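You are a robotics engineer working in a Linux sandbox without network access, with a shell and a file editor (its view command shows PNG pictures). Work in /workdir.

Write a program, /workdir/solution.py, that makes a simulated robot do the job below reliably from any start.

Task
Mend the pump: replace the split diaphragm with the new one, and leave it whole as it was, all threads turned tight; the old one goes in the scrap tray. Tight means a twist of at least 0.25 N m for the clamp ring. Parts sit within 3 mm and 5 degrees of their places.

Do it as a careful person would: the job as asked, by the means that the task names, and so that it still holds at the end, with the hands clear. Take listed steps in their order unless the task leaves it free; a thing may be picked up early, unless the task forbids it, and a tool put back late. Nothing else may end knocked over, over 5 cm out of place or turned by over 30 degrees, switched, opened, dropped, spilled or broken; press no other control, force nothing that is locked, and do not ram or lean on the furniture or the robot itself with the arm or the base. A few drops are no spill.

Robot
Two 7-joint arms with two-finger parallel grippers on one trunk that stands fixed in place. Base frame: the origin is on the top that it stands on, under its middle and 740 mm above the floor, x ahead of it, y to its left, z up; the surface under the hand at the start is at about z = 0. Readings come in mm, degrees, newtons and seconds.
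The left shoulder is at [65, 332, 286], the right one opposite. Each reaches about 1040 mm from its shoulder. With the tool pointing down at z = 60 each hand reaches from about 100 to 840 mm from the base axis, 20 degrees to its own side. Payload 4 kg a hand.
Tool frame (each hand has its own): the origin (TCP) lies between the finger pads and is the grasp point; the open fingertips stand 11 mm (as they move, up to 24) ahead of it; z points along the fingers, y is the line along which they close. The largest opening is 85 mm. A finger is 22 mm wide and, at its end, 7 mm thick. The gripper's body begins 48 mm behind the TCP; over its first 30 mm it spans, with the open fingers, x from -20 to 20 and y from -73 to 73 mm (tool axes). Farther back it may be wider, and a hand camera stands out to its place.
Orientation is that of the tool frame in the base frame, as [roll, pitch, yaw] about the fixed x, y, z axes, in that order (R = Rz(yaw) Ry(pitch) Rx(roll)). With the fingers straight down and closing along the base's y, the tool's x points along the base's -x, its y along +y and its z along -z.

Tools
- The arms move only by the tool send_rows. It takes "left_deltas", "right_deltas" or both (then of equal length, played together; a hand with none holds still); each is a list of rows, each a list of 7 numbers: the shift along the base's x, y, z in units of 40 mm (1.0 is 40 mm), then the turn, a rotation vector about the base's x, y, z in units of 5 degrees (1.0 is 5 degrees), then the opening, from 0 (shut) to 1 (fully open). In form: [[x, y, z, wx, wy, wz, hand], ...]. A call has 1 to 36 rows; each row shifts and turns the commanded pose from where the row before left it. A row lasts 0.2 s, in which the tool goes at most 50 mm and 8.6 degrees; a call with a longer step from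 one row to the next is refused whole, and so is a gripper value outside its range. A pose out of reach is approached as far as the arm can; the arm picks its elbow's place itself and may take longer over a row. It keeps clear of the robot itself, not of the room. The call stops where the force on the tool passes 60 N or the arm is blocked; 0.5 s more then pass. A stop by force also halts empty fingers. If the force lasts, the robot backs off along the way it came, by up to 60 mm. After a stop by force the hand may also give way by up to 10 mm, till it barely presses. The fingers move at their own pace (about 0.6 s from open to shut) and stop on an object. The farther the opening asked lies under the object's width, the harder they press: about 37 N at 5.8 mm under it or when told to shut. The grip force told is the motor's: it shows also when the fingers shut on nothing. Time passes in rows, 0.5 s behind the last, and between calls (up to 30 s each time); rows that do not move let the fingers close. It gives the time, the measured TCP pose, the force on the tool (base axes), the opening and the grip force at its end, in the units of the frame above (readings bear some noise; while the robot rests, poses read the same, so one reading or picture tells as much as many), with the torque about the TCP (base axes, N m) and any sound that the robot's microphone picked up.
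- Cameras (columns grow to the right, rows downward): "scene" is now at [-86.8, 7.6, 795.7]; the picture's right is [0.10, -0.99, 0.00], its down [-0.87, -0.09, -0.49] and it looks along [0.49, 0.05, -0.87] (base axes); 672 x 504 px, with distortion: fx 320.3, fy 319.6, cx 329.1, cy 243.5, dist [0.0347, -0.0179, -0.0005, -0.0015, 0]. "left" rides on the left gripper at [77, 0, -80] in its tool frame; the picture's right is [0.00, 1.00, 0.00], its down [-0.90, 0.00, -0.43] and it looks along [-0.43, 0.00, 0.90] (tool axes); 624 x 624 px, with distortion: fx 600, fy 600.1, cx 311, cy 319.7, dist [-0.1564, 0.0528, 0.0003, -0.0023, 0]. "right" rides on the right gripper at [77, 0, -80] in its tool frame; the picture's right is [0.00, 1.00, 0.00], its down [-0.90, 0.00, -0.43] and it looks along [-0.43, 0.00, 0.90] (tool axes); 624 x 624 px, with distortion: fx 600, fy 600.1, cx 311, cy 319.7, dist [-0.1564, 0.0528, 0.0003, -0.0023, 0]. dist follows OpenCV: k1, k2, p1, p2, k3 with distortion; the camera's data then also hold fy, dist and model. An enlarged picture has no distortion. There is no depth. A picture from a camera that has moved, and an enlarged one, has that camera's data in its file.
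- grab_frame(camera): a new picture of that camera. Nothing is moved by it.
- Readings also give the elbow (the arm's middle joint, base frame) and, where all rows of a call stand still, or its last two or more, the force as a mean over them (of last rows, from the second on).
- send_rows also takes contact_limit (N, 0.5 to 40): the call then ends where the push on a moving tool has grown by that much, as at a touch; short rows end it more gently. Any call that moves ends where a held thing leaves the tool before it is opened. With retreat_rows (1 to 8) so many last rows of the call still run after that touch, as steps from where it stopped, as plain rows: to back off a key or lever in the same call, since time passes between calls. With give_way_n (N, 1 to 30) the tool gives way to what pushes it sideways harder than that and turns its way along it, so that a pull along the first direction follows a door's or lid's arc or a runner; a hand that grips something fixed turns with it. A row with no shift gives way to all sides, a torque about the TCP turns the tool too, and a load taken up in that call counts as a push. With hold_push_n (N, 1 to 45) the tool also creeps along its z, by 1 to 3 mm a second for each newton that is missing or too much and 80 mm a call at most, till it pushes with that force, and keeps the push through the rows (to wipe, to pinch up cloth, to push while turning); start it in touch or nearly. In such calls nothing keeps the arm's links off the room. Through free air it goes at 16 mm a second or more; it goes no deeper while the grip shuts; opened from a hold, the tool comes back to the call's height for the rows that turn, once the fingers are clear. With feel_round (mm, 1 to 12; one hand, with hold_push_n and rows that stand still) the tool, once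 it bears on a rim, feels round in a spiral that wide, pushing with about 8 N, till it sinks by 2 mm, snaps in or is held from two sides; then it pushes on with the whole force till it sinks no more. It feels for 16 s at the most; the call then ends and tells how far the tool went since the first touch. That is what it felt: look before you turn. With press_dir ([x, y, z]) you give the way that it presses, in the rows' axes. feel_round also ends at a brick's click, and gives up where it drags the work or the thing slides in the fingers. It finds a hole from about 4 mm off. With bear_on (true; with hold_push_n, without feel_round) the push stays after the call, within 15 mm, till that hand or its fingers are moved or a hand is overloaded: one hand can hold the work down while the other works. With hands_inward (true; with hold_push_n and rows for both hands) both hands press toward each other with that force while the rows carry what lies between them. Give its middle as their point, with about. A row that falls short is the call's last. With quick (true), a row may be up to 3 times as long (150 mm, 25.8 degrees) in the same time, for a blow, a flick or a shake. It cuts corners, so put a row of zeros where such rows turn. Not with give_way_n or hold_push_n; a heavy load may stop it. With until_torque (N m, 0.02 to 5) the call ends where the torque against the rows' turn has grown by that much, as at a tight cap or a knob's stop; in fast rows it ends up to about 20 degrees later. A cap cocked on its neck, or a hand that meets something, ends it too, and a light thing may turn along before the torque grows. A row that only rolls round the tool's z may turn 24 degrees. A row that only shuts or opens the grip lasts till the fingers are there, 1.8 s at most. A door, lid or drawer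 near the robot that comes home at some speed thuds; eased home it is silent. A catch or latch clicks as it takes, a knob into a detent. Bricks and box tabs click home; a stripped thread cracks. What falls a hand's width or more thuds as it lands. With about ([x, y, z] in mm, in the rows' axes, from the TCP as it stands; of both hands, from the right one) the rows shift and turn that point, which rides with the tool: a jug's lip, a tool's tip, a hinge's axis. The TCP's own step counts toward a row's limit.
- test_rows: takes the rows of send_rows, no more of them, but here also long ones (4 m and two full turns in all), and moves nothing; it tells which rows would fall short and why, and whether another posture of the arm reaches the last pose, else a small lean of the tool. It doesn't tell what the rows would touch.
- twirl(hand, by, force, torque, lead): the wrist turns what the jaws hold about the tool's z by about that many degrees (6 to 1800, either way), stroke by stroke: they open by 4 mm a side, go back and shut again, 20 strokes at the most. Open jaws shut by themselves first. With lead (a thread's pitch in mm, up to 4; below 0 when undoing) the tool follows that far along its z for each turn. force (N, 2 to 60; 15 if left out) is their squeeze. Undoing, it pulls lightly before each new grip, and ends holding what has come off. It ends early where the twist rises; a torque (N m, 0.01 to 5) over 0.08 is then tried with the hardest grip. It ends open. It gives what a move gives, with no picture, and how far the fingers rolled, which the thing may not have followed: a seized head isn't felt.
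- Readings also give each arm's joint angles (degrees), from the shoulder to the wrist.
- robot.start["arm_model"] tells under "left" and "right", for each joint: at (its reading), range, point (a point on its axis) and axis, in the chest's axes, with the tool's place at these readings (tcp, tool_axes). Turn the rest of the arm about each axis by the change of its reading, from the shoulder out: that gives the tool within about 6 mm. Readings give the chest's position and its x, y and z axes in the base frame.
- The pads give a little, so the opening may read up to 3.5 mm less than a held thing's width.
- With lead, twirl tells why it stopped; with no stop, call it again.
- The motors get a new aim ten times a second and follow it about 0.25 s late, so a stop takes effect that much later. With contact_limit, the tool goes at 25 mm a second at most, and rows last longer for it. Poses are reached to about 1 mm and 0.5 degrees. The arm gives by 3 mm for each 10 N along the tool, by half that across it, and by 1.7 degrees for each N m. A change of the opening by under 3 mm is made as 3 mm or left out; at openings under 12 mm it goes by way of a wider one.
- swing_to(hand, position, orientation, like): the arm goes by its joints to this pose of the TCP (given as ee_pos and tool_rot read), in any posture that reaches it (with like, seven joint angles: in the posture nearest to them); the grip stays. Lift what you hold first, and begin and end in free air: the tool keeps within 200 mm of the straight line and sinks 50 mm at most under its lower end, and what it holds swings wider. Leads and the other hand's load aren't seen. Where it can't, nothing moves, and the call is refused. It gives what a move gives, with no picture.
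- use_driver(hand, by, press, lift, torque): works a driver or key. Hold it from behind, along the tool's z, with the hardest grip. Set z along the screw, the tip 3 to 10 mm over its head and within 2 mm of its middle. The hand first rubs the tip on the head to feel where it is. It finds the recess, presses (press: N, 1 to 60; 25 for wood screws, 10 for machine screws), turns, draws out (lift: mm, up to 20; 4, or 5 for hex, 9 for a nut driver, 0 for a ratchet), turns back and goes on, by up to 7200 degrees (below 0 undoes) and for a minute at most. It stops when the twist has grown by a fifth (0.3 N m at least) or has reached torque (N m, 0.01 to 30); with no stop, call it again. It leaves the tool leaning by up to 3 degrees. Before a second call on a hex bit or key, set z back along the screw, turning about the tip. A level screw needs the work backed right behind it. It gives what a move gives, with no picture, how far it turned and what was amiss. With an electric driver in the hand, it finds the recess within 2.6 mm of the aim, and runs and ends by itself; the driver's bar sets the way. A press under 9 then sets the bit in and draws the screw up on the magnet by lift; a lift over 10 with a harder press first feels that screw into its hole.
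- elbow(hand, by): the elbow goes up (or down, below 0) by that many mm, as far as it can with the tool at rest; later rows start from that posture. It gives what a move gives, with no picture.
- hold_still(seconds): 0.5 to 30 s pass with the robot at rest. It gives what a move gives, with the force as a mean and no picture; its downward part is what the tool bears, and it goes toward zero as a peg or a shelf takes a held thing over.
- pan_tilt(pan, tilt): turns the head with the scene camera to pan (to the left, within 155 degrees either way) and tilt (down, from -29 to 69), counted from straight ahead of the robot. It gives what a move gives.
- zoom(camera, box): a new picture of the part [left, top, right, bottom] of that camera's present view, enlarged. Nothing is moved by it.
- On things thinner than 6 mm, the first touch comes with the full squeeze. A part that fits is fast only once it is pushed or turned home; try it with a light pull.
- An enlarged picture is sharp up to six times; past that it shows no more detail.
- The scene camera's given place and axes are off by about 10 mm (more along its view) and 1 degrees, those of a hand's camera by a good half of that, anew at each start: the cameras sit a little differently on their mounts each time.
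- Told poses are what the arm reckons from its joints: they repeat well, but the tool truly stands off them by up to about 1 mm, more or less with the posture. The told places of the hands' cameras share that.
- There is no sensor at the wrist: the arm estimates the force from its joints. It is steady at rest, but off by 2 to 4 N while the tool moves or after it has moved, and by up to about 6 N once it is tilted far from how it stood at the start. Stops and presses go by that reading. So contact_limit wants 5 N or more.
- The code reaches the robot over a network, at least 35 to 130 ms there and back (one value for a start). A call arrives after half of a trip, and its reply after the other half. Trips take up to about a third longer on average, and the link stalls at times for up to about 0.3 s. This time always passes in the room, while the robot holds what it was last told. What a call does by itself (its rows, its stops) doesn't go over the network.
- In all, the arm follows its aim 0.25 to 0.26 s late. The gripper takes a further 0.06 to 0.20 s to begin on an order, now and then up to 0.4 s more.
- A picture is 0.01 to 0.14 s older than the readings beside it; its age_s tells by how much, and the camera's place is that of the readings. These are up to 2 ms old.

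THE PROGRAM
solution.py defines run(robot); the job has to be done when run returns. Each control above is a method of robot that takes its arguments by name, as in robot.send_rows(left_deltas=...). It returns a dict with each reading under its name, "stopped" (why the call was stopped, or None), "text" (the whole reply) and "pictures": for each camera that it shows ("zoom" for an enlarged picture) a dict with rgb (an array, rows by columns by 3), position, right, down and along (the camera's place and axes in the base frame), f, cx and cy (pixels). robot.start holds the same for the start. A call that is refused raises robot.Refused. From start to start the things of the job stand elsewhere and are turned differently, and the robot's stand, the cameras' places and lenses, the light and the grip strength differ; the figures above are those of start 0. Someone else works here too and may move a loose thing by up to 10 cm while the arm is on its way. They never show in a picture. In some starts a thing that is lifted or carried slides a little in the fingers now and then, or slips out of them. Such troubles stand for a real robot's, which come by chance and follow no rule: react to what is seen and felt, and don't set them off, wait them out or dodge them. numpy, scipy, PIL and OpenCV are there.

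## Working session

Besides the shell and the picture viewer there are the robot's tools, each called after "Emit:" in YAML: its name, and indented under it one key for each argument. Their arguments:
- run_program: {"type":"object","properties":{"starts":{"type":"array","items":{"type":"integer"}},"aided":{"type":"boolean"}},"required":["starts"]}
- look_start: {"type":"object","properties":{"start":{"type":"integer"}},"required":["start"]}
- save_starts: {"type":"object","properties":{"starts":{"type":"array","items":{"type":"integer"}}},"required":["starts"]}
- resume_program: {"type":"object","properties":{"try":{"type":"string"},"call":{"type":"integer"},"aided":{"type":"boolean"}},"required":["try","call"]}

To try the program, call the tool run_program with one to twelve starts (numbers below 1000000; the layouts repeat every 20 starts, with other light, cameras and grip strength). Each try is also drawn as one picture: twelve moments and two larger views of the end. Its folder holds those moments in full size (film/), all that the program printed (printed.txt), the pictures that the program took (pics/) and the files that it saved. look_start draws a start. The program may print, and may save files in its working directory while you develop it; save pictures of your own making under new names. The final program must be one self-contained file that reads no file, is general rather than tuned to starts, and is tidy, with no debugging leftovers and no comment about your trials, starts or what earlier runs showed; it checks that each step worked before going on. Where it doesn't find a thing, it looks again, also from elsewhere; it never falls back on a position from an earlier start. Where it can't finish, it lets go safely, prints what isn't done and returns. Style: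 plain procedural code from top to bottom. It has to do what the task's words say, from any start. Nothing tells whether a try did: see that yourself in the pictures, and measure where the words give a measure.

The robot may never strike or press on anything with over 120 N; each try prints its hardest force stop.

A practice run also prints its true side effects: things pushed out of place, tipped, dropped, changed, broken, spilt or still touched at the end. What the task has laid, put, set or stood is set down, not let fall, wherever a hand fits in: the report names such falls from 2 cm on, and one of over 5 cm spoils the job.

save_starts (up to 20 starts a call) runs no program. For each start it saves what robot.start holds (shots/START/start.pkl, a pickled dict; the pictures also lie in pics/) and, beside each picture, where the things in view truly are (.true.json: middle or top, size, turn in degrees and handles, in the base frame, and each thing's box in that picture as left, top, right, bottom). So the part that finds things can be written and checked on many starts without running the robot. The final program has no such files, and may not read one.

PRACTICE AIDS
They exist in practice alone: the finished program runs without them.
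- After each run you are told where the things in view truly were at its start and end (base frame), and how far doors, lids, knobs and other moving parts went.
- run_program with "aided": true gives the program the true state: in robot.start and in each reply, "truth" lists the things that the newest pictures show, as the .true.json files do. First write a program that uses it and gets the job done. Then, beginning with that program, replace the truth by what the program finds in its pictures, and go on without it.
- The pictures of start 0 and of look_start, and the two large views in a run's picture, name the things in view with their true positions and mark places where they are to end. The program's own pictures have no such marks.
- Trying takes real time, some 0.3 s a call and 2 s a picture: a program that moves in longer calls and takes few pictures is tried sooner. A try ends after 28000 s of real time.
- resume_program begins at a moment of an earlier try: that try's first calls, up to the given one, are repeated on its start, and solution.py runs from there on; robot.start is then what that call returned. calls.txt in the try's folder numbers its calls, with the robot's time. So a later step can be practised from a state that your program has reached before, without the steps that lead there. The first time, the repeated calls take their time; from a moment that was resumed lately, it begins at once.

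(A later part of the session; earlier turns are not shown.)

```bash
cd /workdir && cat src/f_job.py
```

```text
# ---------------------------------------------------------------- finding a part

def spin_error(name):
    """How far the part is turned from the way it sat in the pump."""
    period = PARTS[name]['period']
    return wrap(spin_of(parts[name]['turn']) - world['spins'][name], period) if period else 0


def seated(name):
    part = parts[name]
    return (distance(part['foot'], world['pump']) < 3 and abs(part['foot'][2] - PARTS[name]['seat']) < 2.5
            and tilt_of(part['turn']) < 4)


def tipped(name):
    return tilt_of(parts[name]['turn']) > 12


def easiest(poses, opening, skip=(), cost=lambda pose: 0, back=60, least_room=0):
    """Of the poses that the arm reaches, also drawn back, the one with room and the least strain, or None."""
    poses = [pose for pose in poses if reachable(pose) and reachable(drawn_back(pose, back))]
    if not poses:
        return None
    room = np.minimum(hand_room(poses, opening, skip), hand_room([drawn_back(pose, 30) for pose in poses], opening, skip))
    strain = [abs(pose[4]) / 3 + abs(pose[3] - bearing(pose)) / 100 + cost(pose) for pose in poses]
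    best = np.argmin(strain + np.maximum(12 - room, 0) + 1000 * (room < least_room))
    return poses[best] if room[best] >= least_room else None


def finger_depth(lean):
    """How far the fingers reach under the TCP."""
    return 23 * np.cos(np.radians(lean)) + 11 * abs(np.sin(np.radians(lean)))


def grip_size(name):
    """The part's width between the pads and the opening to pass round it; a tipped part is taken by its rim."""
    shape = PARTS[name]
    return (2 * shape['radius'], 2 * shape['radius'] + 18) if tipped(name) else (shape['width'], shape['opening'])


def upright_grip(name):
    """The best pose in which to take a standing part, or None."""
    part, shape = parts[name], PARTS[name]
    pinch = part['foot'] + [0, 0, shape['hold'] - 15]
    spin = spin_of(part['turn'])
    headings = bearing(pinch) + wrap(spin + np.arange(0, 360, 15) - bearing(pinch))
    poses = [drawn_back(np.r_[pinch + [0, 0, abs(lean) / 15], heading, lean], 15)
             for lean in (0, 10, -10, 20, -20, 30, -30, -40) for heading in headings]

    def cost(pose):
        if name == RING and on_pump(RING):
            return abs(pose[3] - bearing(pose) + STROKE) / 20
        at_pump = wrap(pose[3] + world['spins'].get(name, spin) - spin - bearing(world['pump']))
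        barbs_hidden = name == HEAD and abs(wrap(pose[3] - spin + 90, 180)) > 5
        return 1.5 * barbs_hidden + (abs(at_pump) / 100 + 5 * (abs(at_pump) > 135) if shape['period'] else 0)

    return easiest(poses, shape['opening'], [name], cost, least_room=-25)


def tipped_grip(name):
    """The pose in which to take a tipped part so that leaning the hand rights it best, or None."""
    part = parts[name]
    axis = part['turn'].apply([0, 0, 1])
    pinch = part['foot'] + axis * PARTS[name]['rim']
    floor = max(0, points_of(name, part['foot'], part['turn'])[:, 2].min())
    ways = angle_of(axis) + np.arange(0, 360, 15 if tilt_of(part['turn']) > 170 else 180)
    poses = [drawn_back(np.r_[pinch, heading, lean], 13) for heading in bearing(pinch) + wrap(ways - bearing(pinch))
             for lean in np.arange(LEANS[1], LEANS[0], -8)]
    for pose in poses:
        pose[2] = max(pose[2], floor + 3 + finger_depth(pose[4]))

    def cost(pose):
        lean = wrap(pose[4] - np.degrees(np.arctan2(axis[:2] @ unit(pose[3]), axis[2])))
        return max(abs(lean - np.clip(lean, *LEANS)), 15) / 2

    return easiest(poses, grip_size(name)[1], [name], cost, least_room=-25)


def view_pose(place, height, twist=None):
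    """A pose that looks down on the place from that height, or from as near as the arm gets; or None."""
    shoulder = SHOULDERS[arm['side']][:2]
    span = np.clip(distance(place, shoulder), 235, np.sqrt(695 ** 2 - (height + WRIST_LENGTH - SHOULDERS['left'][2]) ** 2))
    spot = shoulder + span * unit(bearing(place))
    heading = arm['aim'][3] if twist is None else bearing(place) + twist
    poses = [np.r_[spot, height + higher, bearing(place) + way, 0] for higher in (0, 40, 80, 120) for way in range(-135, 136, 15)]

    def cost(pose):
        aside = (place[:2] - spot) @ unit(pose[3])
        return (pose[2] - height) / 10 + abs(pose[3] - heading) / (100 if twist is None else 10) + aside / 10

    return easiest(poses, arm['opening'], cost=cost, back=0)


def look_from(robot, pose):
    """The view from the pose; None if the hand can't get there or loses its load on the way."""
    try:
        return look(robot) if pose is not None and travel(robot, pose) else None
    except GiveUp:
        return None


def believable(name, found):
    """Whether the fit of a standing part is good enough to go by."""
    if found is None:
        return False
    if PARTS[name]['marks']:
        return found['marks'] > 0.7 and found['outline'] > 0.45
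    return found['outline'] > (0.5 if name == TRAY else 0.65 if found['foot'][2] > 50 or name == OLD else 0.85)


def look_closely(robot, name):
    """Go over where the part is thought to be and measure it. Returns whether it is there."""
    for _ in range(4):
        part = parts[name]
        pose = None if name == TRAY else upright_grip(name)
        pose = None if pose is None else drawn_back(pose, 55)
        if pose is None or hand_room(pose, 85)[0] < 0:
            pose = view_pose(part['foot'], part['foot'][2] + 140)
        view = look_from(robot, pose)
        if not view:
            return False
        if name == OLD and on_pump(OLD):
            stem = circle(3, DIAPHRAGM['seat'] + DIAPHRAGM['height'], *world['pump'])
            if sample(view, view['masks'][OLD] & (view['light'] > -0.6), stem).mean() > 0.8:
                return True
        found = fit_upright(name, view, part['foot'], spin_of(part['turn']))
        if believable(name, found):
            parts[name] = dict(found, view=view)
            if distance(found['foot'], part['foot']) < (25 if name == TRAY else 10):
                break
            continue
        feet = [foot for foot, _ in part_candidates(view, name) if not claimed(foot, name)]
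        nearest = min(feet, key=lambda foot: distance(foot, part['foot']), default=None)
        if nearest is None or distance(nearest, part['foot']) < 20 or (found and on_pump(name)):
            return bool(found) and name != TRAY and look_from_all_sides(robot, name)
        parts[name] = dict(foot=nearest, turn=part['turn'])
    return 'view' in parts[name]


def look_from_all_sides(robot, name):
    """Measure a part that does not stand as expected. Returns whether it is there."""
    middle = middle_of(name, parts[name]['foot'], parts[name]['turn'])
    twists = np.array([120, 0, -120]) * (1 if arm['aim'][3] > bearing(arm['aim']) else -1)
    views = [view for view in (look_from(robot, view_pose(middle, middle[2] + 110, twist)) for twist in twists) if view]
    found = fit_any_way(name, views, middle)
    if not found or found['outline'] < 0.62 or claimed(found['foot'], name):
        return False
    parts[name] = dict(found, view=views[-1])
    return True


def claimed(foot, name):
    """Whether another part of much the same colour is known to be there."""
    other = parts.get({OLD: BLOCK, BLOCK: OLD}.get(name))
    return bool(other) and not other.get('lost') and np.linalg.norm(other['foot'] - foot) < 25


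def guesses(robot, name):
    """Feet where the part may be: where it was, then what wider and wider looks turn up."""
    last = parts.get(name)
    if last and not last.get('lost'):
        yield last['foot']
    centre = last['foot'] if last else np.r_[world['pump'], 0]
    spots = world['bench'][(world['bench'][:, :2] % 170 == 0).all(1)]
    spots = spots[(distance(spots, SHOULDERS[arm['side']]) < 800) & (distance(spots, world['pump']) < 600)]
    pump_top = np.vstack([circle(radius, BORE_RIM + 4, *world['pump']) for radius in (8, 17, 25)])
    tried = []

    def times_tried(foot):
        return sum(distance(foot, other) < 25 for other in tried)

    for count, spot in enumerate([centre] + sorted(spots, key=lambda spot: distance(spot, centre))):
        for _ in range(4):
            views = [look_from(robot, view_pose(spot, 250)), look_around(robot) if count in (1, 4) else None]
            feet = [foot for view in views if view for foot, _ in part_candidates(view, name)]
            if name != TRAY and views[0] and sample(views[0], views[0]['masks'][name], pump_top).mean() > 0.15:
                feet.append(np.r_[world['pump'], PARTS[name]['seat']])
            feet = [foot for foot in feet if not claimed(foot, name) and times_tried(foot) < 2]
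            if not feet:
                break
            tried.append(min(feet, key=lambda foot: (times_tried(foot), distance(foot, centre))))
            yield tried[-1]


def locate(robot, name):
    """Find the part and measure it from close by."""
    if not arm['held'] and arm['opening'] < 85:
        set_opening(robot, 85)
    spin = spin_of(parts[name]['turn']) if name in parts else 0
    for foot in guesses(robot, name):
        parts[name] = dict(foot=foot, turn=about_z(spin))
        if look_closely(robot, name):
            return
        parts[name]['lost'] = True
    raise GiveUp(f'the {name} was not found')


# ---------------------------------------------------------------- taking, carrying and setting down

def close_on(robot, width, give=0):
    """Shut the fingers; returns whether they hold something of that width, which may give by that share."""
    set_opening(robot, width - 18)
    arm['gap'] = float(reading('finger_gap'))
    return width - 4.5 - width * give < arm['gap'] < width + 4.5


def draw_back(robot, opening):
    set_opening(robot, opening)
    arm['held'] = None
    follow(robot, [drawn_back(arm['aim'], 55)], step=25)


def grasp(robot, name):
    """Close the fingers on the part that was just located. Returns whether they hold it."""
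    pose = tipped_grip(name) if tipped(name) else upright_grip(name)
    if pose is None:
        raise GiveUp(f'the {name} is out of reach')
    width, arm['opening'] = grip_size(name)
    if np.linalg.norm(drawn_back(pose, 55) - arm['aim']) > 15:
        travel(robot, drawn_back(pose, 55))
    follow(robot, [drawn_back(pose, 45)] * 2)
    if follow(robot, [pose], step=5, contact_limit=10) or not close_on(robot, width, 0.18 * (name in (OLD, NEW))):
        draw_back(robot, grip_size(name)[1])
        return False
    arm['held'] = name
    note_load(parts[name]['foot'], parts[name]['turn'])
    arm['load_foot'][1] = 0
    return True


def lift(robot):
    """Raise the load gently until it is clear of what it stood on or in. Returns whether it is held."""
    name = arm['held']
    by = PARTS[name]['entry'] + 8 - load_pose()[0][2] if on_pump(name) else 20
    stuck = follow(robot, [raised(arm['aim'], max(by, 10))], step=5, contact_limit=20)
    if still_held() and stuck:
        lower(robot, by)
        draw_back(robot, arm['gap'] + 16)
    return arm['held'] is not None


def pick_up(robot, name):
    if not grasp(robot, name):
        return False
    if name == RING and on_pump(RING):
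        unscrew(robot)
    return still_held() and lift(robot)


def lower(robot, by):
    """Go down slowly, by that much at most. Returns whether the load touched something."""
    return bool(follow(robot, [raised(arm['aim'], -by)], step=2, contact_limit=6)) and still_held()


def upright_lean():
    """The hand's lean at which its load stands upright."""
    axis = arm['load_turn'].apply([0, 0, 1])
    return np.degrees(np.arctan2(-axis[0], -axis[2]))


def resting_pose(place, level, heading, lean):
    """The hand's pose that has the load's middle over the place and its lowest point at the level."""
    name, turn = arm['held'], tool_turn([0, 0, 0, heading, lean])
    depth = -turn.apply(points_of(name, arm['load_foot'], arm['load_turn']))[:, 2].min()
    middle = turn.apply(middle_of(name, arm['load_foot'], arm['load_turn']))
    return np.r_[place[:2] - middle[:2], level + depth, heading, lean]


def check_load(robot):
    """Measure how the load sits in the fingers. Returns whether that is known well."""
    name = arm['held']
    foot, turn = load_pose()
    seen = evidence(look(robot), name, middle_of(name, foot, turn))
    if not seen:
        return False
    if PARTS[name] is DIAPHRAGM:
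        closing = measured_turn().apply([0, 1, 0])
        seen['squash'] = np.eye(3) - np.outer(closing, closing) * (1 - min(1, arm['gap'] / DIAPHRAGM['width']))
    as_taken, slid = (fit_part(name, [seen], foot, turn, firmness) for firmness in (3, 0.1))
    found = slid if goodness(slid) > goodness(as_taken) + 0.2 else as_taken
    note_load(found['foot'], found['turn'])
    return found['outline'] > 0.6 or found['marks'] > 0.55


def set_down(robot, pose, level):
    """Set the load down at the pose, by touch. Returns whether it was set down there."""
    name = arm['held']
    pose = np.r_[pose[:2], max(pose[2], level + finger_depth(pose[4]) - 3), pose[3:]]
    if not travel(robot, raised(pose, 20)):
        return False
    if not lower(robot, 28) or arm['aim'][2] > pose[2] + 12:
        follow(robot, [raised(pose, 40)])
        still_held()
        return False
    foot, turn = load_pose()
    parts[name] = dict(foot=np.r_[middle_of(name, foot, turn)[:2], level], turn=about_z(spin_of(turn)))
    draw_back(robot, arm['gap'] + 20)
    return True


def free_spots():
    """Bare places on the bench, best first: near the pump, with room round them, easy to reach."""
    spots = world['bench']
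    spans = distance(spots, SHOULDERS[arm['side']])
    strain = (distance(spots, world['pump']) + 8 * np.maximum(80 - room_at(spots), 0) + 4 * np.maximum(70 - world['margins'], 0)
              + 4 * np.maximum(abs(spans - 460) - 160, 0))
    chosen = []
    for spot in spots[np.argsort(strain)[:600]]:
        if all(distance(spot, other) > 60 for other in chosen):
            chosen.append(spot)
    return chosen[:6]


def set_aside(robot):
    """Stand the load on a free place of the bench, as upright as the hand can lean."""
    name = arm['held']
    twist = arm['aim'][3] - bearing(arm['aim'])
    lean = np.clip(upright_lean(), *LEANS)

    def cost(pose):
        wanted = np.copysign(90, twist) if abs(lean) > 25 else twist
        return abs(pose[4] - lean) + abs(pose[3] - bearing(pose) - wanted) / 80

    for share in (1, 0.7, 0.4):
        for spot in free_spots():
            poses = [resting_pose(spot, 0, bearing(spot) + way, lean * share) for way in range(-135, 136, 15)]
            pose = easiest(poses, arm['gap'] + 20, cost=cost)
            try:
                if pose is not None and (set_down(robot, pose, 0) or not arm['held']):
                    return
            except GiveUp:
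                continue
    raise GiveUp(f'there is no free place for the {name}')


def lay_in_tray(robot):
    """Lay the load on the tray's floor. Returns whether it was laid there."""
    locate(robot, TRAY)
    if not arm['held']:
        return False
    tray = parts[TRAY]
    places = [tray['foot'] + tray['turn'].apply([x, y, 0]) for x in (0, -25, 25) for y in (0, -12, 12)]
    poses = [resting_pose(place, TRAY_FLOOR, bearing(place) + way, upright_lean() + lean)
             for place in places for way in range(-135, 136, 45) for lean in (0, 8, -8, 16, -16, 24, -24, -32, -40)]
    pose = easiest(poses, DIAPHRAGM['opening'], [TRAY],
                   lambda pose: distance(pose, tray['foot']) / 20 + abs(pose[3] - arm['aim'][3]) / 80)
    if pose is None:
        raise GiveUp(f'the {TRAY} is out of reach')
    return set_down(robot, pose, TRAY_FLOOR)


def lower_into_pump(robot):
    """Let the load down into its seat, feeling for it nearby if it catches. Returns whether it let go."""
    name = arm['held']
    shape = PARTS[name]

    def over(height, offset=(0, 0)):
        heading = bearing(world['pump'])
        if shape['period']:
            spin = spin_of(tool_turn([0, 0, 0, 0, upright_lean()]) * arm['load_turn'])
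            headings = heading + wrap(world['spins'][name] + np.arange(0, 360, shape['period']) - spin - heading)
            heading = next(way for way in headings if abs(way - heading) <= MOST_TWIST)
        return resting_pose(world['pump'] + offset, height, heading, upright_lean())

    if abs(upright_lean()) > 12 or not reachable(over(shape['seat'])):
        return False
    if not travel(robot, over(shape['entry'] + 14)):
        return True
    if not check_load(robot) or abs(upright_lean()) > 12:
        return False
    height = shape['entry'] + 4
    for offset in [np.zeros(2)] + [radius * unit(way) for radius in (1, 2) for way in range(0, 360, 60)]:
        follow(robot, [over(max(height, load_pose()[0][2]), offset), over(height, offset)], step=8)
        touched = still_held() and lower(robot, height - shape['seat'] + 5)
        if not arm['held']:
            return True
        foot, turn = load_pose()
        if touched and foot[2] < shape['seat'] + 3:
            parts[name] = dict(foot=np.r_[world['pump'], shape['seat']], turn=about_z(spin_of(turn)))
            draw_back(robot, shape['opening'])
            return True
        height = foot[2] + 3
        follow(robot, [raised(arm['aim'], 3)])
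    follow(robot, [over(shape['entry'] + 14)], step=5)
    return not still_held()


# ---------------------------------------------------------------- the clamp ring's thread

def turn_ring(robot, by, turn_step=8, **options):
    """Turn the hand about the pump's axis, following the thread's lead."""
    return follow(robot, [arm['aim'] + [0, 0, by / 360 * THREAD_PITCH, by, 0]], turn_step=turn_step, **options)


def regrip_ring(robot, twist):
    """Open, turn the hand back to that twist, and take the ring again."""
    set_opening(robot, PARTS[RING]['opening'])
    follow(robot, [np.r_[world['pump'], arm['aim'][2], bearing(world['pump']) + twist, 0]])
    if not close_on(robot, PARTS[RING]['width']):
        raise GiveUp(f'the {RING} was not between the fingers')


def unscrew(robot):
    """Turn the held ring, stroke by stroke, until a light pull lifts it."""
    for _ in range(14):
        low = arm['aim']
        if not follow(robot, [raised(low, 6)], step=1.5, contact_limit=8) or not still_held():
            return
        follow(robot, [low])
        if low[3] > bearing(world['pump']):
            regrip_ring(robot, -STROKE)
        turn_ring(robot, bearing(world['pump']) + STROKE - arm['aim'][3])
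    raise GiveUp(f'the {RING} does not come off')


def feel_tight(robot, bias):
    """Turn on by small steps, reading the twist at rest. Returns whether the ring came tight.

    A weak grip slips over the ring's facets before the twist gets high; then its peaks count.
    """
    twists = []
    while len(twists) < 24:
        turn_ring(robot, -2)
        twists.append(reading('moment')[2] - bias)
        if len(twists) > 2 and min(twists[-2:]) > 2.8 * TIGHT_TORQUE:
            return True
        if len(twists) > 3 and max(twists) < TIGHT_TORQUE:
            return False
    return np.convolve(twists, np.ones(3) / 3, 'valid').max() > 1.5 * TIGHT_TORQUE


def screw_on(robot):
    """Run the ring down its thread and tighten it. Returns whether it came tight at the thread's end."""
    hold = PARTS[RING]['hold']
    arm['opening'] = PARTS[RING]['opening']
    start = np.r_[world['pump'], parts[RING]['foot'][2] + hold, bearing(world['pump']) + STROKE, 0]
    travel(robot, np.r_[start[:2], max(arm['aim'][2], 180), start[3:]])
    if follow(robot, [start], step=5, contact_limit=10):
        raise GiveUp(f'the fingers did not get round the {RING}')
    regrip_ring(robot, STROKE)
    end = bearing(world['pump']) - STROKE
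    idle_twists = [0]
    for _ in range(30):
        if arm['aim'][3] < end + 2:
            regrip_ring(robot, STROKE)
        to_go = (arm['aim'][2] - hold - RING_TIGHT_FOOT) / THREAD_PITCH * 360
        if to_go > 200:
            stopped = turn_ring(robot, -min(arm['aim'][3] - end, to_go - 190), until_torque=0.4)
        else:
            stopped = turn_ring(robot, end - arm['aim'][3], turn_step=3, until_torque=0.3)
        if not stopped and reading('moment')[2] < TIGHT_TORQUE:
            idle_twists.append(reading('moment')[2])
            continue
        if arm['aim'][3] < end + 50:
            regrip_ring(robot, STROKE)
        tight = feel_tight(robot, np.median(idle_twists))
        if tight or to_go < -720:
            break
    else:
        tight = False
    parts[RING]['foot'][2] = max(arm['aim'][2] - hold, RING_TIGHT_FOOT) if to_go > 400 else RING_TIGHT_FOOT
    draw_back(robot, 85)
    return tight and to_go < 400


def straighten_head(robot):
    """Turn the head back by its top, where it stands out of the loose ring, if it has been dragged round."""
    for _ in range(3):
        locate(robot, HEAD)
        error = spin_error(HEAD)
        if abs(error) < 2:
            return
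        arm['opening'] = PARTS[HEAD]['opening']
        pose = np.r_[world['pump'], parts[RING]['foot'][2] + PARTS[RING]['height'] + 24, arm['aim'][3], 0]
        if not follow(robot, [pose], step=5, contact_limit=10) and close_on(robot, PARTS[HEAD]['width']):
            follow(robot, [pose - [0, 0, 0, error, 0]], turn_step=3)
        draw_back(robot, 85)


# ---------------------------------------------------------------- the job

def take_off(robot, name):
    """Take the part off the pump and stand it on the bench."""
    for attempt in range(TRIES):
        locate(robot, name)
        if attempt == 0 and PARTS[name]['period']:
            spin = spin_of(parts[name]['turn'])
            world['spins'][name] = spin - wrap(spin - world['yaw'], PARTS[name]['period'] / 2)
        if not on_pump(name):
            return
        if pick_up(robot, name):
            set_aside(robot)
    raise GiveUp(f'the {name} could not be taken off')


def in_tray(name):
    part = parts[name]
    around = circle(25, TRAY_FLOOR + 4, *middle_of(name, part['foot'], part['turn'])[:2])
    return not on_pump(name) and sample(part['view'], part['view']['masks'][TRAY], around).mean() > 0.7


def scrap(robot):
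    """Take the split diaphragm out and lay it in the tray."""
    laid = False
    for attempt in range(TRIES):
        locate(robot, OLD)
        if in_tray(OLD) and (laid or attempt > TRIES / 2):
            return
        laid = pick_up(robot, OLD) and abs(upright_lean()) < 35 and lay_in_tray(robot)
        if arm['held']:
            set_aside(robot)
    raise GiveUp(f'the {OLD} could not be laid in the tray')


def put_in(robot, name):
    """Seat the part in the pump, turned as the one that came out was."""
    for _ in range(TRIES):
        locate(robot, name)
        if seated(name) and abs(spin_error(name)) < 3.5:
            return
        if pick_up(robot, name) and not lower_into_pump(robot):
            set_aside(robot)
    raise GiveUp(f'the {name} could not be seated')


def tighten(robot):
    """Screw the ring down; if it or the head does not end as it should, set both on afresh."""
    for attempt in range(3):
        if attempt:
            take_off(robot, RING)
            put_in(robot, HEAD)
            put_in(robot, RING)
        straighten_head(robot)
        tight = screw_on(robot)
        locate(robot, RING)
        locate(robot, HEAD)
        if tight and seated(HEAD) and abs(spin_error(HEAD)) < 4:
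            return
    raise GiveUp(f'the {RING} did not come tight with the {HEAD} in its place')


def clear_off(robot):
    """Set down what is still held, open the fingers and raise the hand."""
    if arm['held'] and still_held() and not lower(robot, 3):
        set_aside(robot)
    draw_back(robot, max(arm['opening'], float(reading('finger_gap')) + 10))
    follow(robot, [np.r_[arm['aim'][:2], max(arm['aim'][2], 240), arm['aim'][3:]]])


def run(robot):
    steps = [('find the pump', get_ready, ())]
    steps += [(f'take off the {name}', take_off, (name,)) for name in (RING, HEAD, BLOCK)]
    steps += [(f'lay the {OLD} in the {TRAY}', scrap, ())]
    steps += [(f'put in the {name}', put_in, (name,)) for name in (NEW, BLOCK, HEAD, RING)]
    steps += [(f'tighten the {RING}', tighten, ())]
    for store in (arm, world, parts):
        store.clear()
    world['spins'] = {}
    for number, (_, step, arguments) in enumerate(steps):
        try:
            step(robot, *arguments)
        except (GiveUp, robot.Refused) as trouble:
            print(f'Stopped: {trouble}. Not done:', '; '.join(entry[0] for entry in steps[number:]) + '.')
            break
    else:
        print('The pump is mended.')
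    if arm:
        try:
            clear_off(robot)
        except (GiveUp, robot.Refused) as trouble:
            print(f'The hand is not clear: {trouble}.')
```

```bash
cd /workdir && cat src/b_see.py src/c_fit.py
```

```text
# ---------------------------------------------------------------- pictures

def make_view(picture):
    """A picture's camera model and its colour masks, judged against the bench's wood."""
    left, _, right = np.linalg.svd(np.array([picture['right'], picture['down'], picture['along']]).T)
    lens = np.array([[picture['f'], 0, picture['cx']], [0, picture['fy'], picture['cy']], [0, 0, 1]])
    log = np.log(cv2.GaussianBlur(picture['rgb'].astype(np.float32), (0, 0), 0.8) + 4)
    u, v, light = log[..., 0] - log[..., 1], log[..., 1] - log[..., 2], log[..., 1]
    glaring = log[..., 0] > np.log(250)
    woody = (u > 0.03) & (u < 0.5) & (v > 0.24) & (v < 0.85) & (light > 3.5)
    if (woody & ~glaring).any():
        u, v = (channel - np.median(channel[woody & ~glaring]) for channel in (u, v))
        light = light - np.median(light[woody])
    u[glaring] = np.maximum(u[glaring], 0)
    neutral = (v < -0.17) & (v > -0.5) & (abs(u + 0.16) < 0.2)
    masks = {
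        'wood': (abs(u) < 0.14) & (v > -0.15) & (v < 0.25) & (light > -0.9),
        'green': (u < -0.45) & (v > -0.25),
        TRAY: (abs(u) < 0.3) & (v > np.where(light > 0.15, 0.25, 0.55)),
        RING: (u > 0.5) & (v < 0.3),
        HEAD: (u < -0.23) & (v < -0.5),
        NEW: (u > np.where(glaring, 0.1, 0.28)) & (v > 0.36),
        BLOCK: neutral & (light > -0.6),
        OLD: neutral & (light < 0.4) & (light > -0.95),
    }
    return dict(centre=np.array(picture['position'], float), axes=left @ right, lens=lens,
                dist=np.array(picture['dist'], float), light=light, masks=masks)


def mounted(view, mount):
    """The view with its camera shifted and turned, in its own axes, by the mount's error."""
    return dict(view, centre=view['centre'] + view['axes'] @ mount[:3],
                axes=view['axes'] @ Rotation.from_rotvec(mount[3:], degrees=True).as_matrix())


def project(view, points):
    """Pixels of points; those behind the camera or far aside land outside the picture."""
    seen = (points - view['centre']) @ view['axes']
    x, y = np.moveaxis(np.clip(seen[..., :2] / np.maximum(seen[..., 2:], 1e-6), -1.4, 1.4), -1, 0)
    k1, k2, p1, p2, k3 = view['dist']
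    r = x * x + y * y
    bent = np.stack([x * k + 2 * p1 * x * y + p2 * (r + 2 * x * x), y * k + p1 * (r + 2 * y * y) + 2 * p2 * x * y], -1)
    return bent * view['lens'][[0, 1], [0, 1]] + view['lens'][:2, 2]


def undistort(view, pixels):
    return cv2.undistortPoints(np.array(pixels, float).reshape(-1, 1, 2), view['lens'], view['dist']).reshape(-1, 2)


def on_level(view, pixels, height):
    """Where the rays through these pixels meet the level at that height."""
    flat = undistort(view, pixels)
    rays = np.column_stack([flat, np.ones(len(flat))]) @ view['axes'].T
    return view['centre'] + rays * (height - view['centre'][2]) / np.minimum(rays[:, 2:], -0.05)


def sample(view, mask, points):
    """The mask's value at each point; false outside the picture."""
    column, row = np.moveaxis(np.rint(project(view, points)).astype(int), -1, 0)
    rows, columns = mask.shape
    inside = (column >= 0) & (column < columns) & (row >= 0) & (row < rows)
    return mask[np.clip(row, 0, rows - 1), np.clip(column, 0, columns - 1)] & inside


def blobs(mask, least):
    """The pixels (column, row) of each patch of the mask with at least so many, largest first."""
    count, labels, stats, _ = cv2.connectedComponentsWithStats(mask.astype(np.uint8))
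    order = sorted((k for k in range(1, count) if stats[k, 4] >= least), key=lambda k: -stats[k, 4])
    return [np.argwhere(labels == k)[:, ::-1] for k in order[:40]]


def footprint(view, pixels, height):
    """Middle, sides (longer first) and the long side's direction of a patch laid on a level."""
    hull = cv2.convexHull(pixels.astype(np.int32)).reshape(-1, 2)
    middle, sides, angle = cv2.minAreaRect(on_level(view, hull, height)[:, :2].astype(np.float32))
    return np.array(middle), np.sort(sides)[::-1], angle + (90 if sides[1] > sides[0] else 0)


# ---------------------------------------------------------------- finding the pump and what stands round it

def pump_candidates(views):
    """Places, best first, with a blue head over a red ring over a green plate on bare wood."""
    found = []
    for view in views:
        for pixels in blobs(view['masks'][HEAD], 20):
            place, sides, _ = footprint(view, pixels, 125)
            if not 25 < sides[0] < 95 or np.linalg.norm(place) > 1100:
                continue
            near_side = unit(angle_of(view['centre'][:2] - place) + np.arange(-80, 81, 10)).T
            score = 1
            for colour, radius, height in ((RING, 28, 104), ('green', 42, 8), ('wood', 105, 0)):
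                points = np.column_stack([place + near_side * radius, np.full(len(near_side), height)])
                score *= sample(view, view['masks'][colour], points).mean()
            if score > 0.03:
                found.append((score, place))
    return [place for _, place in sorted(found, key=lambda entry: -entry[0])]


def leaflet_points(leaflet, across, up):
    """Points on the face of leaflets [x, y, yaw], told by the middle of their front edge."""
    along = np.moveaxis(unit(leaflet[..., 2:]), 0, -1)
    back = along[..., ::-1] * [-1, 1]
    flat = leaflet[..., None, :2] + along * across[:, None] + back * (up * np.sin(LEAFLET_LEAN))[:, None]
    height = np.broadcast_to(np.maximum(up, 0) * np.cos(LEAFLET_LEAN), flat.shape[:-1])
    return np.concatenate([flat, height[..., None]], -1)


def leaflet_score(views, leaflets):
    """How well leaflets fit: a green panel with a printed head, paper elsewhere, wood before it."""
    patterns = (('green', [(t, h) for t in (62, 80, 168, 186) for h in (20, 50, 80, 110)]),
                (HEAD, [(t, h) for t in (116, 132) for h in (57, 73)]),
                (BLOCK, [(t, h) for t in (-200, -95, 40) for h in (8, 50, 100, 140, 200, 250)]
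                 + [(t, 125) for t in (70, 100, 190)]),
                ('wood', [(t, -20) for t in range(-200, 201, 40)]))
    score = 1
    for colour, pattern in patterns:
        points = leaflet_points(leaflets, *np.array(pattern, float).T)
        hits = np.array([sample(view, view['masks'][colour], points).mean(-1) for view in views])
        score = score * (0.05 + hits)
    return score.sum(0), score.max(0)


def find_leaflet(views):
    """The standing leaflet as [x, y, yaw], or None. Its prints look like the parts."""
    guesses = []
    yaws = np.arange(0, 360, 6)
    for view in views:
        for pixels in blobs(view['masks'][HEAD], 8)[:10]:
            print_place = on_level(view, pixels.mean(0), 65 * np.cos(LEAFLET_LEAN))[0, :2]
            edge = print_place - 124 * unit(yaws).T - 65 * np.sin(LEAFLET_LEAN) * unit(yaws + 90).T
            guesses.append(np.column_stack([edge, yaws]))
    if not guesses:
        return None
    guesses = np.vstack(guesses)
    steps = np.stack(np.meshgrid(*[np.arange(-3, 4)] * 3), -1).reshape(-1, 3)
    for step in ([6, 6, 2], [2, 2, 0.7]):
        guesses = guesses[leaflet_score(views, guesses)[0].argmax()] + steps * step
    total, best = leaflet_score(views, guesses)
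    return guesses[total.argmax()] if best[total.argmax()] > 0.15 else None


def without_leaflet(view, colour):
    """The mask of that colour with the leaflet's face blanked out."""
    mask = view['masks'][colour].astype(np.uint8)
    if world.get('leaflet') is not None:
        across, up = np.meshgrid(np.arange(-215, 216, 10.0), np.arange(0, 311, 10.0))
        points = leaflet_points(world['leaflet'], across.ravel(), up.ravel())
        pixels = project(view, points)[(points - view['centre']) @ view['axes'][:, 2] > 20]
        pixels = pixels[(abs(pixels - view['lens'][:2, 2]) < 450).all(1)]
        if len(pixels) > 2:
            cv2.fillConvexPoly(mask, cv2.convexHull(pixels.astype(np.int32)), 0)
    return mask > 0


def part_candidates(view, name):
    """Foot and spin, on the bench, of each patch that has about the part's colour and size."""
    size = 2 * PARTS[name]['radius']
    found = []
    for pixels in blobs(without_leaflet(view, name), 25):
        place, sides, angle = footprint(view, pixels, PARTS[name]['height'] / 2)
        solid = len(pixels) > 0.3 * cv2.contourArea(cv2.convexHull(pixels.astype(np.int32)))
        if not (solid and 0.55 * size < sides[0] < 2.2 * size and sides[1] > 0.25 * size):
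            continue
        around = circle(sides[0] * 0.6 + 8, 0, *place)
        ground = sum(sample(view, view['masks'][colour], around).mean() for colour in ('wood', TRAY, 'green'))
        if ground > 0.3 and distance(place, world['pump']) < 700:
            found.append((np.r_[place, 0], angle))
    return found


# ---------------------------------------------------------------- measuring a part

def solids(name):
    """The part's convex pieces, each as the points of its circles."""
    return [np.vstack([circle(*rim) for rim in piece]) for piece in PARTS[name]['pieces']]


def points_of(name, foot, turn):
    return turn.apply(np.vstack(solids(name))) + foot


def middle_of(name, foot, turn):
    return foot + turn.apply([0, 0, PARTS[name]['height'] / 2])


def tilt_of(turn):
    return np.degrees(np.arccos(np.clip(turn.as_matrix()[2, 2], -1, 1)))


def spin_of(turn):
    return angle_of(turn.apply([1, 0, 0]))


def on_pump(name):
    return distance(parts[name]['foot'], world['pump']) < 45 and parts[name]['foot'][2] > 50


def flatten(view, points):
    seen = (points - view['centre']) @ view['axes']
    return seen[:, :2] / seen[:, 2:]


def dark_spots(view, near, scale):
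    """Pixels at the middles of the round dark spots, 4 to 8 mm across, within a region."""
    size = int(10 * scale) | 1
    depth = cv2.morphologyEx(view['light'], cv2.MORPH_BLACKHAT, cv2.getStructuringElement(cv2.MORPH_ELLIPSE, (size, size)))
    found = []
    for pixels in blobs((depth > 0.7) & near, 6 * scale ** 2):
        narrow, wide = 4 * np.sqrt(np.linalg.eigvalsh(np.cov(pixels.T))) / scale
        if narrow > 2.8 and wide < 9 and len(pixels) > 0.72 * narrow * wide * scale ** 2:
            found.append(pixels.mean(0))
    return np.reshape(found, (-1, 2))


def evidence(view, name, middle, collar=None):
    """The outline and the marks of the part that shows about there, as undistorted image points.

    collar is the height of the pump's rim, if the part stands in it and is partly hidden by it.
    """
    shape = PARTS[name]
    away = np.linalg.norm(middle - view['centre'])
    scale = view['lens'][0, 0] / away
    pixel = project(view, middle)
    patch = np.zeros(view['light'].shape, bool)
    for pixels in blobs(ndimage.binary_opening(view['masks'][name], iterations=2), 25 * scale ** 2):
        if np.median(np.linalg.norm(pixels - pixel, axis=1)) < 1.7 * shape['radius'] * scale:
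            patch[pixels[:, 1], pixels[:, 0]] = True
    patch |= ndimage.binary_closing(patch, iterations=3)
    holes = ndimage.binary_fill_holes(patch) & ~patch
    patch |= holes & ~ndimage.binary_opening(holes, iterations=6) if shape['bore'] else holes
    shown = ~ndimage.binary_dilation(view['fingers'], iterations=3, border_value=1)
    if name == RING:
        shown &= ~ndimage.binary_dilation(view['masks'][HEAD], iterations=8)
    edges = np.vstack([np.argwhere((patch[:, 1:] != patch[:, :-1]) & shown[:, 1:])[:, ::-1] + [0.5, 0],
                       np.argwhere((patch[1:] != patch[:-1]) & shown[1:])[:, ::-1] + [0, 0.5]])
    if len(edges) and name != RING and collar is not None:
        edges = edges[abs(distance(on_level(view, edges, collar), world['pump']) - BORE_RADIUS) > 1.8]
    if len(edges) < 60:
        return None
    marks = np.zeros((0, 2))
    if shape['marks']:
        rows, columns = np.indices(patch.shape)
        near = np.hypot(columns - pixel[0], rows - pixel[1]) < 1.6 * shape['radius'] * scale
        marks = dark_spots(view, near & ~view['fingers'], scale)
    return dict(view=view, away=away, outline=undistort(view, edges[np.linspace(0, len(edges) - 1, 160).astype(int)]),
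                marks=undistort(view, marks) if len(marks) else marks, mark_pixels=marks)


def outline_gaps(seen, name, foot, turn):
    """How far each point of the outline lies outside the part's silhouette, were it there."""
    ways = circle(1, 0)[:, :2].T
    extents = seen['outline'] @ ways
    matrix = seen.get('squash', np.eye(3)) @ turn.as_matrix()

    def outside(points):
        return (extents - (flatten(seen['view'], points @ matrix.T + foot) @ ways).max(0)).max(1)

    gaps = np.min([outside(points) for points in solids(name)], 0)
    if PARTS[name]['bore']:
        gaps = np.maximum(gaps, -np.max([outside(circle(*rim)) for rim in PARTS[name]['bore']], 0))
    return gaps * seen['away']


def mark_gaps(seen, name, foot, turn):
    """The offset of each spot that was seen from the nearest of the part's marks."""
    if not len(seen['marks']):
        return np.zeros((0, 2))
    offsets = seen['marks'][:, None] - flatten(seen['view'], turn.apply(PARTS[name]['marks']) + foot)
    nearest = np.linalg.norm(offsets, axis=2).argmin(1)
    return offsets[np.arange(len(offsets)), nearest] * seen['away']


def softened(gaps, scale):
    """Gaps whose squares grow only slowly beyond the scale, so that stray points count little."""
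    return np.sign(gaps) * np.sqrt(np.log1p((gaps / scale) ** 2)) * scale


def fit_part(name, sights, foot, turn, firmness):
    """The part's foot and turn near the guess, with the shares of its outline and marks that fit.

    firmness holds the height and the tilt to the guess.
    """
    hold = np.array([0.01, 0.01, firmness, firmness / 3, firmness / 3, 0.01])

    def placed(change):
        return foot + change[:3], Rotation.from_rotvec(change[3:], degrees=True) * turn

    def misfit(change, scale):
        pose = placed(change)
        return np.concatenate([change * hold] + [softened(outline_gaps(seen, name, *pose), scale) for seen in sights]
                              + [4 * softened(mark_gaps(seen, name, *pose).ravel(), scale) for seen in sights])

    change = np.zeros(6)
    for scale in (4, 1, 0.3):
        change = least_squares(misfit, change, args=(scale,), ftol=1e-4, max_nfev=25).x
    pose = placed(change)
    outline = np.mean([abs(outline_gaps(seen, name, *pose)) < 0.6 + PARTS[name]['radius'] / 60 for seen in sights])
    marks = np.mean([(np.linalg.norm(mark_gaps(seen, name, *pose), axis=1) < 1.2).sum() for seen in sights])
    return dict(foot=pose[0], turn=pose[1], outline=outline, marks=marks / max(1, len(PARTS[name]['marks'])))


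def goodness(found):
    return found['outline'] + found['marks'] / 2


def fit_upright(name, view, foot, spin):
    """The fit of the part standing at that height, with the spin nearest to the given one, or None."""
    period = PARTS[name]['period']
    collar = None
    if foot[2] > 50:
        collar = parts[RING]['foot'][2] + PARTS[RING]['height'] if on_pump(RING) else BORE_RIM
    seen = evidence(view, name, foot + [0, 0, PARTS[name]['height'] / 2], collar)
    if not seen:
        return None
    shares = (0, -1 / 3, 1 / 3) if period else (0,)
    best = max((fit_part(name, [seen], foot, about_z(spin + share * period), 30) for share in shares), key=goodness)
    best['turn'] = about_z(spin + (wrap(spin_of(best['turn']) - spin, period) if period else 0))
    return best


def crossing(sights):
    """The point nearest to the rays through the middles of the outlines."""
    across, targets = [], []
    for seen in sights:
        ray = seen['view']['axes'] @ np.r_[(seen['outline'].min(0) + seen['outline'].max(0)) / 2, 1]
        across.append(np.eye(3) - np.outer(ray, ray) / (ray @ ray))
        targets.append(across[-1] @ seen['view']['centre'])
    return np.linalg.lstsq(np.vstack(across), np.concatenate(targets), rcond=None)[0]


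def fit_any_way(name, views, middle):
    """The fit of the part, however it lies, to views from several sides, or None."""
    for _ in range(2):
        sights = [seen for seen in (evidence(view, name, middle) for view in views) if seen]
        if len(sights) < 2:
            return None
        middle = crossing(sights)

    def placed(turn):
        return middle - turn.apply([0, 0, PARTS[name]['height'] / 2]), turn

    def misfit(turn):
        return sum(np.sum(softened(outline_gaps(seen, name, *placed(turn)), 2) ** 2) for seen in sights)

    spins = range(0, PARTS[name]['period'] or 1, 36)
    fits = []
    for tilt in (0, 45, 90, 110, 140, 180):
        turns = Rotation.from_euler('ZYZ', [(way, tilt, spin) for way in range(0, 360, 20) for spin in spins], degrees=True)
        fits.append(fit_part(name, sights, *placed(min(turns, key=misfit)), 0.01))
    fits = [fit for fit in fits if points_of(name, fit['foot'], fit['turn'])[:, 2].min() > -5]
    return max(fits, key=lambda fit: goodness(fit) - 0.05 * (10 < tilt_of(fit['turn']) < 85), default=None)
```

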